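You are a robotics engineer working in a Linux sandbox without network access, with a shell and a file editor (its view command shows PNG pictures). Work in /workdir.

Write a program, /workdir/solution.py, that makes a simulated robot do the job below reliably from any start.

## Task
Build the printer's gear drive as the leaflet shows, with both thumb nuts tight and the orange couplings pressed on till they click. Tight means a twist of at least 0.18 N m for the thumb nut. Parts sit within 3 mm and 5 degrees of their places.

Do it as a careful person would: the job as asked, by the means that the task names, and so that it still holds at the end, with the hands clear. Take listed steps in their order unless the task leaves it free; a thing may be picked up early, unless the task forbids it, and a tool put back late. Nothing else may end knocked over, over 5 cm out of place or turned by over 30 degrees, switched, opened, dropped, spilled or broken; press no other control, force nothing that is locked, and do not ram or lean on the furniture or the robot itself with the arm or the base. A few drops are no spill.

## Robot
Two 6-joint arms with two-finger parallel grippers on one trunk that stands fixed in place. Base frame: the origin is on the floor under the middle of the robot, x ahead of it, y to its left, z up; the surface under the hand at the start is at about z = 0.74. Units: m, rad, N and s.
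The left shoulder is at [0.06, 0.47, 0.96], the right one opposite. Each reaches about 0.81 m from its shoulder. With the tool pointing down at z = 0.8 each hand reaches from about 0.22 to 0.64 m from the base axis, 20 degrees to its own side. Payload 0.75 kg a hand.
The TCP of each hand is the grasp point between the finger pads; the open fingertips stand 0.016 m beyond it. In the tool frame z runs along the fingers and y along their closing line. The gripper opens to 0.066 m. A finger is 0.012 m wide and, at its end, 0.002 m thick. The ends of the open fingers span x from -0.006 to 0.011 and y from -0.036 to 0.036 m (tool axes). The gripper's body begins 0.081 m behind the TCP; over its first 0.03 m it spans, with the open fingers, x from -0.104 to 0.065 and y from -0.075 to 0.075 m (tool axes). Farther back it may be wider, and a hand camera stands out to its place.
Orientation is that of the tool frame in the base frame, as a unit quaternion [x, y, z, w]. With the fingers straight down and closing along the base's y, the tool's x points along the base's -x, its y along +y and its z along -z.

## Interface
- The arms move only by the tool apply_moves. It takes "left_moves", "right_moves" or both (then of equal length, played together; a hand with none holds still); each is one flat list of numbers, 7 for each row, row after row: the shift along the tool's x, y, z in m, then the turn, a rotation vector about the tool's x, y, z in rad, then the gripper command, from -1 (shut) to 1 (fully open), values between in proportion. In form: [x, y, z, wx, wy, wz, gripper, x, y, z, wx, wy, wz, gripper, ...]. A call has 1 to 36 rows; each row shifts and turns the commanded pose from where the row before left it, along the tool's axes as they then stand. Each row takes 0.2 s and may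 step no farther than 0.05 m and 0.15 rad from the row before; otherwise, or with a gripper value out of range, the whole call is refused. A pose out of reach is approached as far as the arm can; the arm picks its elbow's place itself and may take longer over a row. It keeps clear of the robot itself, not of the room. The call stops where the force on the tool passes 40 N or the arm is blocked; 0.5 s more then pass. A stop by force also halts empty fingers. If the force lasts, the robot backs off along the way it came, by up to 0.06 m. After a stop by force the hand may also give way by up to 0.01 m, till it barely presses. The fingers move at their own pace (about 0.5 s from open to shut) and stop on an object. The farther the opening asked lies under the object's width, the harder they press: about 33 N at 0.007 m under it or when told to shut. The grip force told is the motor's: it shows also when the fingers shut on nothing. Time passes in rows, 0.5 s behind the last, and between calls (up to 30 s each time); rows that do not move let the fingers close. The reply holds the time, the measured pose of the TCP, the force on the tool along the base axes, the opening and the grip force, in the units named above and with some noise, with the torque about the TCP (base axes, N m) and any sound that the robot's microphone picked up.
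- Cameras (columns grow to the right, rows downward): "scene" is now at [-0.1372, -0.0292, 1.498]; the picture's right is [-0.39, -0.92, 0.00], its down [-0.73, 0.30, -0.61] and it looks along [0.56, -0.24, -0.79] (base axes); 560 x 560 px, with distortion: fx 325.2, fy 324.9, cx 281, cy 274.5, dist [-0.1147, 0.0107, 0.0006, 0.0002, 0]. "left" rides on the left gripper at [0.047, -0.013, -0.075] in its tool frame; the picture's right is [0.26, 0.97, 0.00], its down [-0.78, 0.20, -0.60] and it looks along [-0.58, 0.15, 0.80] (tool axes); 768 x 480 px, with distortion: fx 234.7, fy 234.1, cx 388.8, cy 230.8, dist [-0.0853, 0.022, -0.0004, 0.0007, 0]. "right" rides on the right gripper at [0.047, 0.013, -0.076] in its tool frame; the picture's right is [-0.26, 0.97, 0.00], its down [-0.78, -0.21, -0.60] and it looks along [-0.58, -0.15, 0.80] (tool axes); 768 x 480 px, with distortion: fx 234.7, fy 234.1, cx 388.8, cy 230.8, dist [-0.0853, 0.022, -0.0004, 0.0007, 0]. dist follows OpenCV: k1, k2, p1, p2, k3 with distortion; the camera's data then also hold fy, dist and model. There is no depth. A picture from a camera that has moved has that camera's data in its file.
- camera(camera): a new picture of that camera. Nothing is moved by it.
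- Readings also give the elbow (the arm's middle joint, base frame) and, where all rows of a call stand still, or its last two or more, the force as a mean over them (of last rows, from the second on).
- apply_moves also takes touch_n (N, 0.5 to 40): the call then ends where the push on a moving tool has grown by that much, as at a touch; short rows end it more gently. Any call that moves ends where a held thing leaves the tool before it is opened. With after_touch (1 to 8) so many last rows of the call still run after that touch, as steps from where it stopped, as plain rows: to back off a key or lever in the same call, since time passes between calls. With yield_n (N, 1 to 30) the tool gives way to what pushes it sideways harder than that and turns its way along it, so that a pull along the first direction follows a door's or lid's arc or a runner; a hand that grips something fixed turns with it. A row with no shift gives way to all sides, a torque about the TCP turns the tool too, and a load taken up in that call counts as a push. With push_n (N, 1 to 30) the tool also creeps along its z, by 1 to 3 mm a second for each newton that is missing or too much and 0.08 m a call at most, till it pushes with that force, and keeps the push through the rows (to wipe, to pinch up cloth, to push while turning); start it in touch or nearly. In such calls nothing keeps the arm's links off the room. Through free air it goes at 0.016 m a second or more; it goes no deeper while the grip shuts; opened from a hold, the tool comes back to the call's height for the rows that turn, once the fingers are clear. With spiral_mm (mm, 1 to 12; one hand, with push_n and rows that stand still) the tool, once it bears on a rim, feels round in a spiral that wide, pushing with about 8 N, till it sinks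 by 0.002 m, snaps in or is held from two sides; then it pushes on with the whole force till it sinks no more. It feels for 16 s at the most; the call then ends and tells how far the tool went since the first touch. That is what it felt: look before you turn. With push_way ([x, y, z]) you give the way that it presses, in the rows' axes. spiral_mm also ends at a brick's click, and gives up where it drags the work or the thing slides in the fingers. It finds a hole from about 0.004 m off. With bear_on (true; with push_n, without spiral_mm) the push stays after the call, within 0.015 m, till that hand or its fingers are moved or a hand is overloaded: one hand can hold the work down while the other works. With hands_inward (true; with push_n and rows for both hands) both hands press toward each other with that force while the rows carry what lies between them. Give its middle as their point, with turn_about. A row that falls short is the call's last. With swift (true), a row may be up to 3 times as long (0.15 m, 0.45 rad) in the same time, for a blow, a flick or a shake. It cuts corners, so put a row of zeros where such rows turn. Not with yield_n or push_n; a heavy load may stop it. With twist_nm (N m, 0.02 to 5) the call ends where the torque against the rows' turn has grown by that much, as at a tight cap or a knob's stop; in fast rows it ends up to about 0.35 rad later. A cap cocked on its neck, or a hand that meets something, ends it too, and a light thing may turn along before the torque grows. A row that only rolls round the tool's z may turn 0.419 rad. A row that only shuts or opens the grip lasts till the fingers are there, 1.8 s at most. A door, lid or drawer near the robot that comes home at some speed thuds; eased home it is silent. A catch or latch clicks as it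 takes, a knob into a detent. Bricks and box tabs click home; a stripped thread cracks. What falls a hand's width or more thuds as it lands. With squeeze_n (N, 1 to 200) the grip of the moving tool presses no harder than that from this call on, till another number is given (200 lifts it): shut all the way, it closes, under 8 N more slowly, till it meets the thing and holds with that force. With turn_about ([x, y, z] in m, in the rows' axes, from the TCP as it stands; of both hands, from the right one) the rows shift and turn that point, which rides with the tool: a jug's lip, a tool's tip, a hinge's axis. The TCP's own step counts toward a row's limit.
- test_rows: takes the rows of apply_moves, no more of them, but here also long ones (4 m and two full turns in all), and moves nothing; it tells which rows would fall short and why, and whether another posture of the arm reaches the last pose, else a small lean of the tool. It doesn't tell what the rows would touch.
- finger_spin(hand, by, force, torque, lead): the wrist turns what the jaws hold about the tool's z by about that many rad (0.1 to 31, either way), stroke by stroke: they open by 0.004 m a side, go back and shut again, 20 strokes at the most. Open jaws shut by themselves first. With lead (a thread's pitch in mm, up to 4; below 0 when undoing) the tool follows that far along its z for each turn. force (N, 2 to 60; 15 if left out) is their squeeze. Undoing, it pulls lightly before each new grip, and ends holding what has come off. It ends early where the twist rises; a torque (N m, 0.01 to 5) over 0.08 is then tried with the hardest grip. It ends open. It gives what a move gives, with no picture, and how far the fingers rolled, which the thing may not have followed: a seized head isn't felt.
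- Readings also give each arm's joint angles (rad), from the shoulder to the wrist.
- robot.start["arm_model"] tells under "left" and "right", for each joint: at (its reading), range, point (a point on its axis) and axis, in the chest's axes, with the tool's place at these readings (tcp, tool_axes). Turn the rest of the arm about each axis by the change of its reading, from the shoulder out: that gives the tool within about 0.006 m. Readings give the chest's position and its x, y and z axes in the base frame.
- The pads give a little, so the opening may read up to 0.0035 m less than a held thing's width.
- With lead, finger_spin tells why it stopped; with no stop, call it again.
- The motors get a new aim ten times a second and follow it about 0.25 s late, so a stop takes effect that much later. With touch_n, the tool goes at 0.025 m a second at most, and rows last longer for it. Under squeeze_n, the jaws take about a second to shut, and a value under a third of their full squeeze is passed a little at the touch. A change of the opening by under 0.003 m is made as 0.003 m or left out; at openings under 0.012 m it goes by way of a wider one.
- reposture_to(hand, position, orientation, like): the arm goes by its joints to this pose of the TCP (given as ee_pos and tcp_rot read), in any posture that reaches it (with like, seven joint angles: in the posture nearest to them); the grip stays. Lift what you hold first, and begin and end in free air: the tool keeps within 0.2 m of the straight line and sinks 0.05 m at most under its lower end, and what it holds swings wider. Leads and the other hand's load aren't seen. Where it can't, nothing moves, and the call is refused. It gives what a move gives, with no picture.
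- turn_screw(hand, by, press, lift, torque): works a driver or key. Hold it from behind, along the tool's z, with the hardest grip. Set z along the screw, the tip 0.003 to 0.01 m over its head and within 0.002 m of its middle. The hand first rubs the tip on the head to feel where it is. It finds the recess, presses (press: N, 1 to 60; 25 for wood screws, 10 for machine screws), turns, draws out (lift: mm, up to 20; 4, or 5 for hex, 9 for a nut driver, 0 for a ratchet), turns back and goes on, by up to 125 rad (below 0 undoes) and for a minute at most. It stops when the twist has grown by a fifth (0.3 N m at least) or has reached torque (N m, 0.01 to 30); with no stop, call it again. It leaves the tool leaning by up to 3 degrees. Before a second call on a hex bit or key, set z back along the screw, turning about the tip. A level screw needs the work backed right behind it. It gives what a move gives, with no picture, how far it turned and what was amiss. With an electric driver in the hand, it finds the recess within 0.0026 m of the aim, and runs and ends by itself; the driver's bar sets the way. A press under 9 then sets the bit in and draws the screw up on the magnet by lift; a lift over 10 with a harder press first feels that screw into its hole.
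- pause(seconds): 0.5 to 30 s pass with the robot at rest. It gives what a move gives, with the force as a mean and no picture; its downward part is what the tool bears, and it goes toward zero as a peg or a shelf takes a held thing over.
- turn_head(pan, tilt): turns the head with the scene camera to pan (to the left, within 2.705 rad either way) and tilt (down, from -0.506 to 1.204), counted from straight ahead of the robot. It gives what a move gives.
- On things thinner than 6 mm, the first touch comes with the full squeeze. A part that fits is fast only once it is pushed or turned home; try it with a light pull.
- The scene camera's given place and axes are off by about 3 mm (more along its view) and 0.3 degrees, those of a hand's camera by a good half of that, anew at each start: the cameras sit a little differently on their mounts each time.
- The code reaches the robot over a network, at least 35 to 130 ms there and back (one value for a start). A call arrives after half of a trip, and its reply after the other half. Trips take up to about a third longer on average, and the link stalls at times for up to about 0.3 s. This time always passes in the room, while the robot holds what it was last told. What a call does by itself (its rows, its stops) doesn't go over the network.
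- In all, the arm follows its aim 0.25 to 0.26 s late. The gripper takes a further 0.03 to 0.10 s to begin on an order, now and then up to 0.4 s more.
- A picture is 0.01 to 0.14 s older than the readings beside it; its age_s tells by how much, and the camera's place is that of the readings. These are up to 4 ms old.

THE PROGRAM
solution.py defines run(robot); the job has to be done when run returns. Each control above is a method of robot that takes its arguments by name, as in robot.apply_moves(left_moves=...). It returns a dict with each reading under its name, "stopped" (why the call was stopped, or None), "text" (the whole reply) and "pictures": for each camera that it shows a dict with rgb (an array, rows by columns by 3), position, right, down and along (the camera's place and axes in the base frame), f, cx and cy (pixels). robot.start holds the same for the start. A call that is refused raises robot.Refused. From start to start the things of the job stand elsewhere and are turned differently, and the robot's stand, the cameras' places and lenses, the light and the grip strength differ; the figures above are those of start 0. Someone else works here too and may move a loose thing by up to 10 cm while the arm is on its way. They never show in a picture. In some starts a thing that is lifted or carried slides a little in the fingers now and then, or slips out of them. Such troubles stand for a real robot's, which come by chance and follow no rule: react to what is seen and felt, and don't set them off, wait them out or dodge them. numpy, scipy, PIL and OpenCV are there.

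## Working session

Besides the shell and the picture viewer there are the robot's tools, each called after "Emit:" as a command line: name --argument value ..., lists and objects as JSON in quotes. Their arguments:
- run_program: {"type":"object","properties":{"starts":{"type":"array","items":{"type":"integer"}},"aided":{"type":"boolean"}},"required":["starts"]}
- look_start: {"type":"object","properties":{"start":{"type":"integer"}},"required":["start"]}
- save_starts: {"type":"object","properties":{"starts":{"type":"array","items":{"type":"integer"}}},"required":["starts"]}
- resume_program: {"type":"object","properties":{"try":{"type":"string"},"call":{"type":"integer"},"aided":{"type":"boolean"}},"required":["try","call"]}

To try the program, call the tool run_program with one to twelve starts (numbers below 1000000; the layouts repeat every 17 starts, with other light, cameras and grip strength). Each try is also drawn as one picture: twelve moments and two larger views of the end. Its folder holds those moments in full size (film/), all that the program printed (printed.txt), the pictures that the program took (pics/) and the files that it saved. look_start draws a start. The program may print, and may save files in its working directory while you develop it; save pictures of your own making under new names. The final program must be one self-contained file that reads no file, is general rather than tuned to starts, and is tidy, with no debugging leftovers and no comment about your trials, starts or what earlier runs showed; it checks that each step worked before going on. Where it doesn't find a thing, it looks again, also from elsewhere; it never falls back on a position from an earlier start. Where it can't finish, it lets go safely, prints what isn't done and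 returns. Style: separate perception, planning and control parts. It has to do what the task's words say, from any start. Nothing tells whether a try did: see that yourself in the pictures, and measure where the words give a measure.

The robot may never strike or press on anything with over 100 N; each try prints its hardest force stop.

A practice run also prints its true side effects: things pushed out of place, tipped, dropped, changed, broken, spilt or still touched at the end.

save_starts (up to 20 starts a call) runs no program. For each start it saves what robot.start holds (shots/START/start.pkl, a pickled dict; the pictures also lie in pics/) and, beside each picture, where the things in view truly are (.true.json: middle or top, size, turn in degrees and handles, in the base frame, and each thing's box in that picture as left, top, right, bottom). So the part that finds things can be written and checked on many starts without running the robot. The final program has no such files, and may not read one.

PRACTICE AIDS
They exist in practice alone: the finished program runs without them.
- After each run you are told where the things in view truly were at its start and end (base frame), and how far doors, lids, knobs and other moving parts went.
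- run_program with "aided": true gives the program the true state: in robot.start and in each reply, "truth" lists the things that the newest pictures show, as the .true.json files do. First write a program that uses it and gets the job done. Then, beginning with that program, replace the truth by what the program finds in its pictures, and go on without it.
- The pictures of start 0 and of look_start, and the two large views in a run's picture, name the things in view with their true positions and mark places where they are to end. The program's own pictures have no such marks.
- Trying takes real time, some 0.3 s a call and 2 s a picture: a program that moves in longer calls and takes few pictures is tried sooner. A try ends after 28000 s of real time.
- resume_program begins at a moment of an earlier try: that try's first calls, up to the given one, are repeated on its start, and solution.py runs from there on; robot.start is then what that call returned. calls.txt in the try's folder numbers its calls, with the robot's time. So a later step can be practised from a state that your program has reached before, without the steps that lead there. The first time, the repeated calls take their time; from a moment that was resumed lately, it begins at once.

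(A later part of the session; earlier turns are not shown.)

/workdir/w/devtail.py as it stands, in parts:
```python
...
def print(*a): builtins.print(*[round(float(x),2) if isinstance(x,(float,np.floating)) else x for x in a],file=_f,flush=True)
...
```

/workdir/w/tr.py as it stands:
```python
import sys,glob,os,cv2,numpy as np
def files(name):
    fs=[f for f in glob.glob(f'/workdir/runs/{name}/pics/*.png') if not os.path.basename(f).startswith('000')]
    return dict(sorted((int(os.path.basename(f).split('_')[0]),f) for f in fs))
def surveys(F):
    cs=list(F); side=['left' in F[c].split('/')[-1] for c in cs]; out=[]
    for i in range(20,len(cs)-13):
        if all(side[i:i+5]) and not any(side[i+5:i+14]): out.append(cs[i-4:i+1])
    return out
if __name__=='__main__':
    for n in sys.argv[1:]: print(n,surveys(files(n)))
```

View /workdir/w/precover.png

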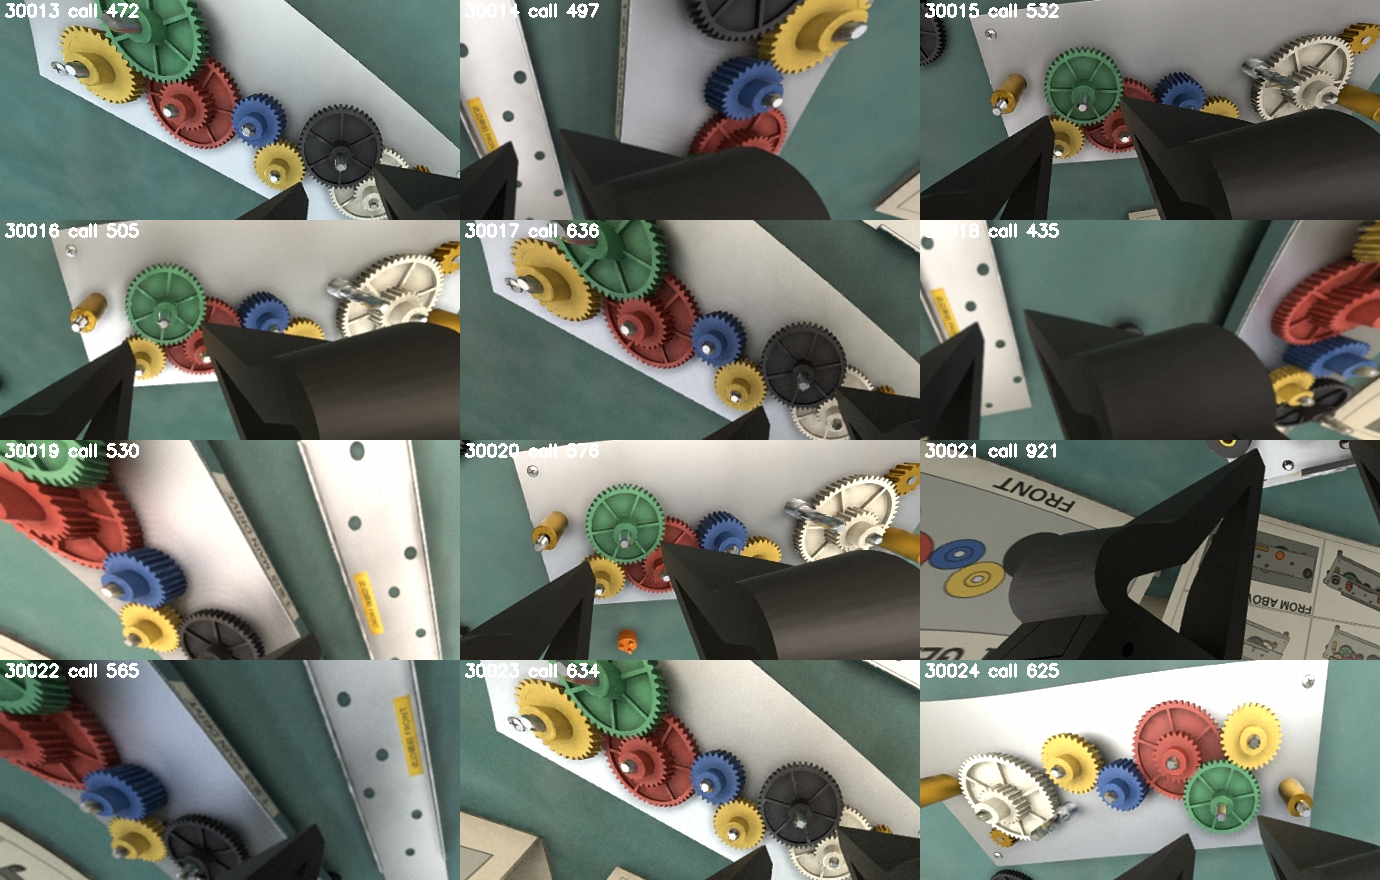

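```bash
cd /workdir && python3 - <<'EOF'
import sys,cv2,numpy as np
sys.path.insert(0,'/workdir/w')
from tr import files
F=files('039_start30021'); hits=[]
for c,f in F.items():
    if 'right' not in f.split('/')[-1] or c>800: continue
    im=cv2.imread(f); h=cv2.cvtColor(im,cv2.COLOR_BGR2HSV).astype(int)
    sat=(h[...,1]>130)&(h[...,2]>40)
    red=sat&((h[...,0]<6)|(h[...,0]>172)); blue=sat&(h[...,0]>103)&(h[...,0]<125)
    if red.sum()>600 and blue.sum()>250: hits.append(c)
print(hits)
sel=[c for c in hits if c<700][-8:]
T=[]
for c in sel:
    t=cv2.resize(cv2.imread(F[c]),(480,300)); cv2.putText(t,str(c),(4,16),0,0.55,(255,255,255),2); T.append(t)
last=[c for c in F if 'right' in F[c].split('/')[-1]][-1]
t=cv2.resize(cv2.imread(F[last]),(480,300)); cv2.putText(t,str(last),(4,16),0,0.55,(255,255,255),2); T.append(t)
cv2.imwrite('w/chk30021.png',np.vstack([np.hstack(T[i:i+3]) for i in range(0,9,3)]))
EOF
```

```text
[25, 33, 138, 158, 160, 170, 207, 223, 264, 280, 293, 308, 320, 346, 378, 391, 393, 412, 427, 441, 464, 480, 738]
```

View /workdir/w/chk30021.png

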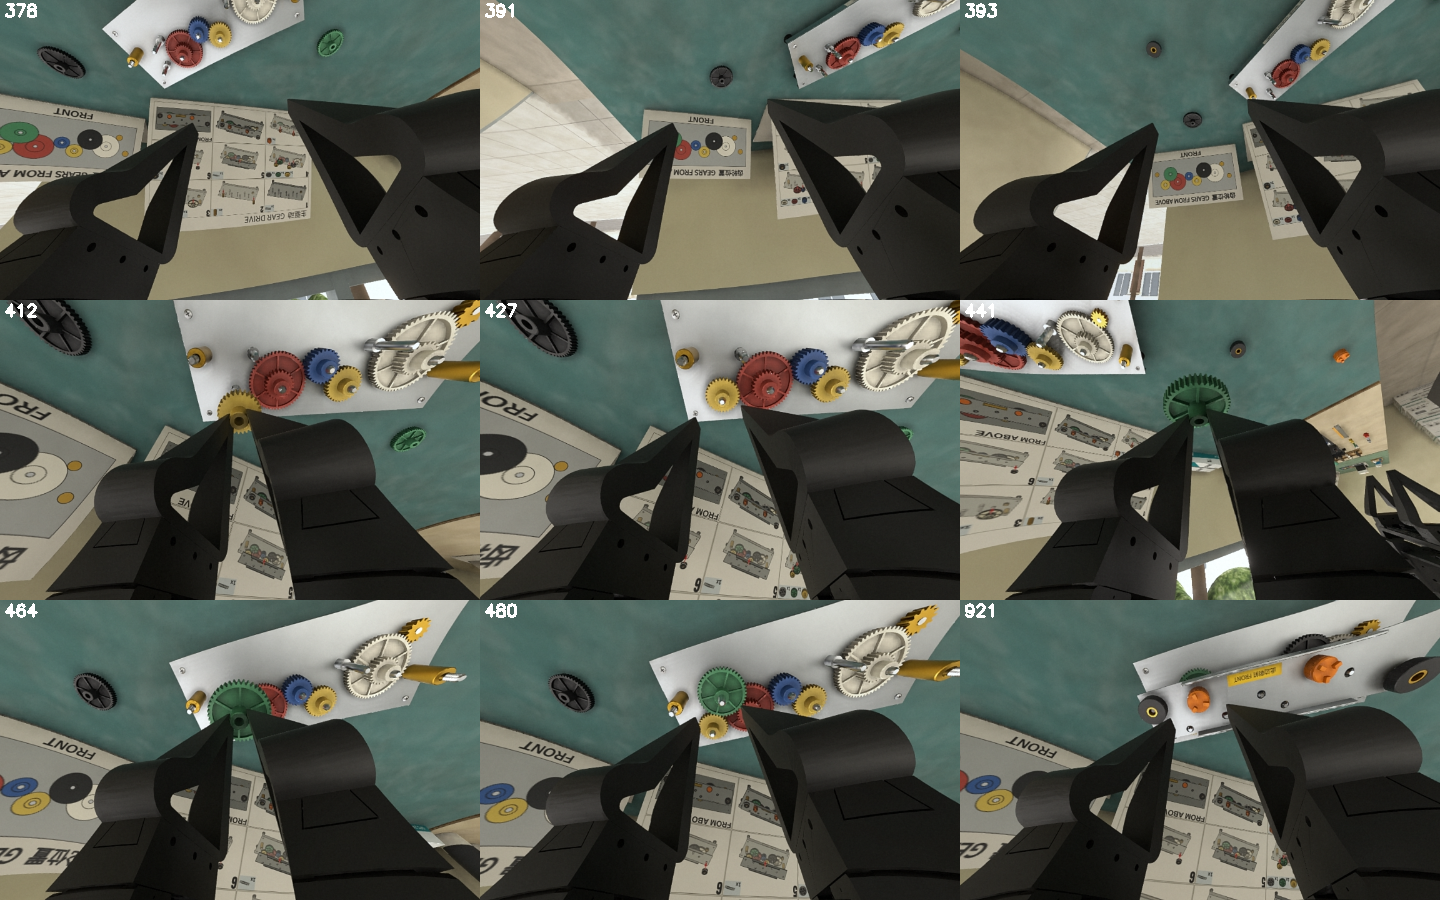

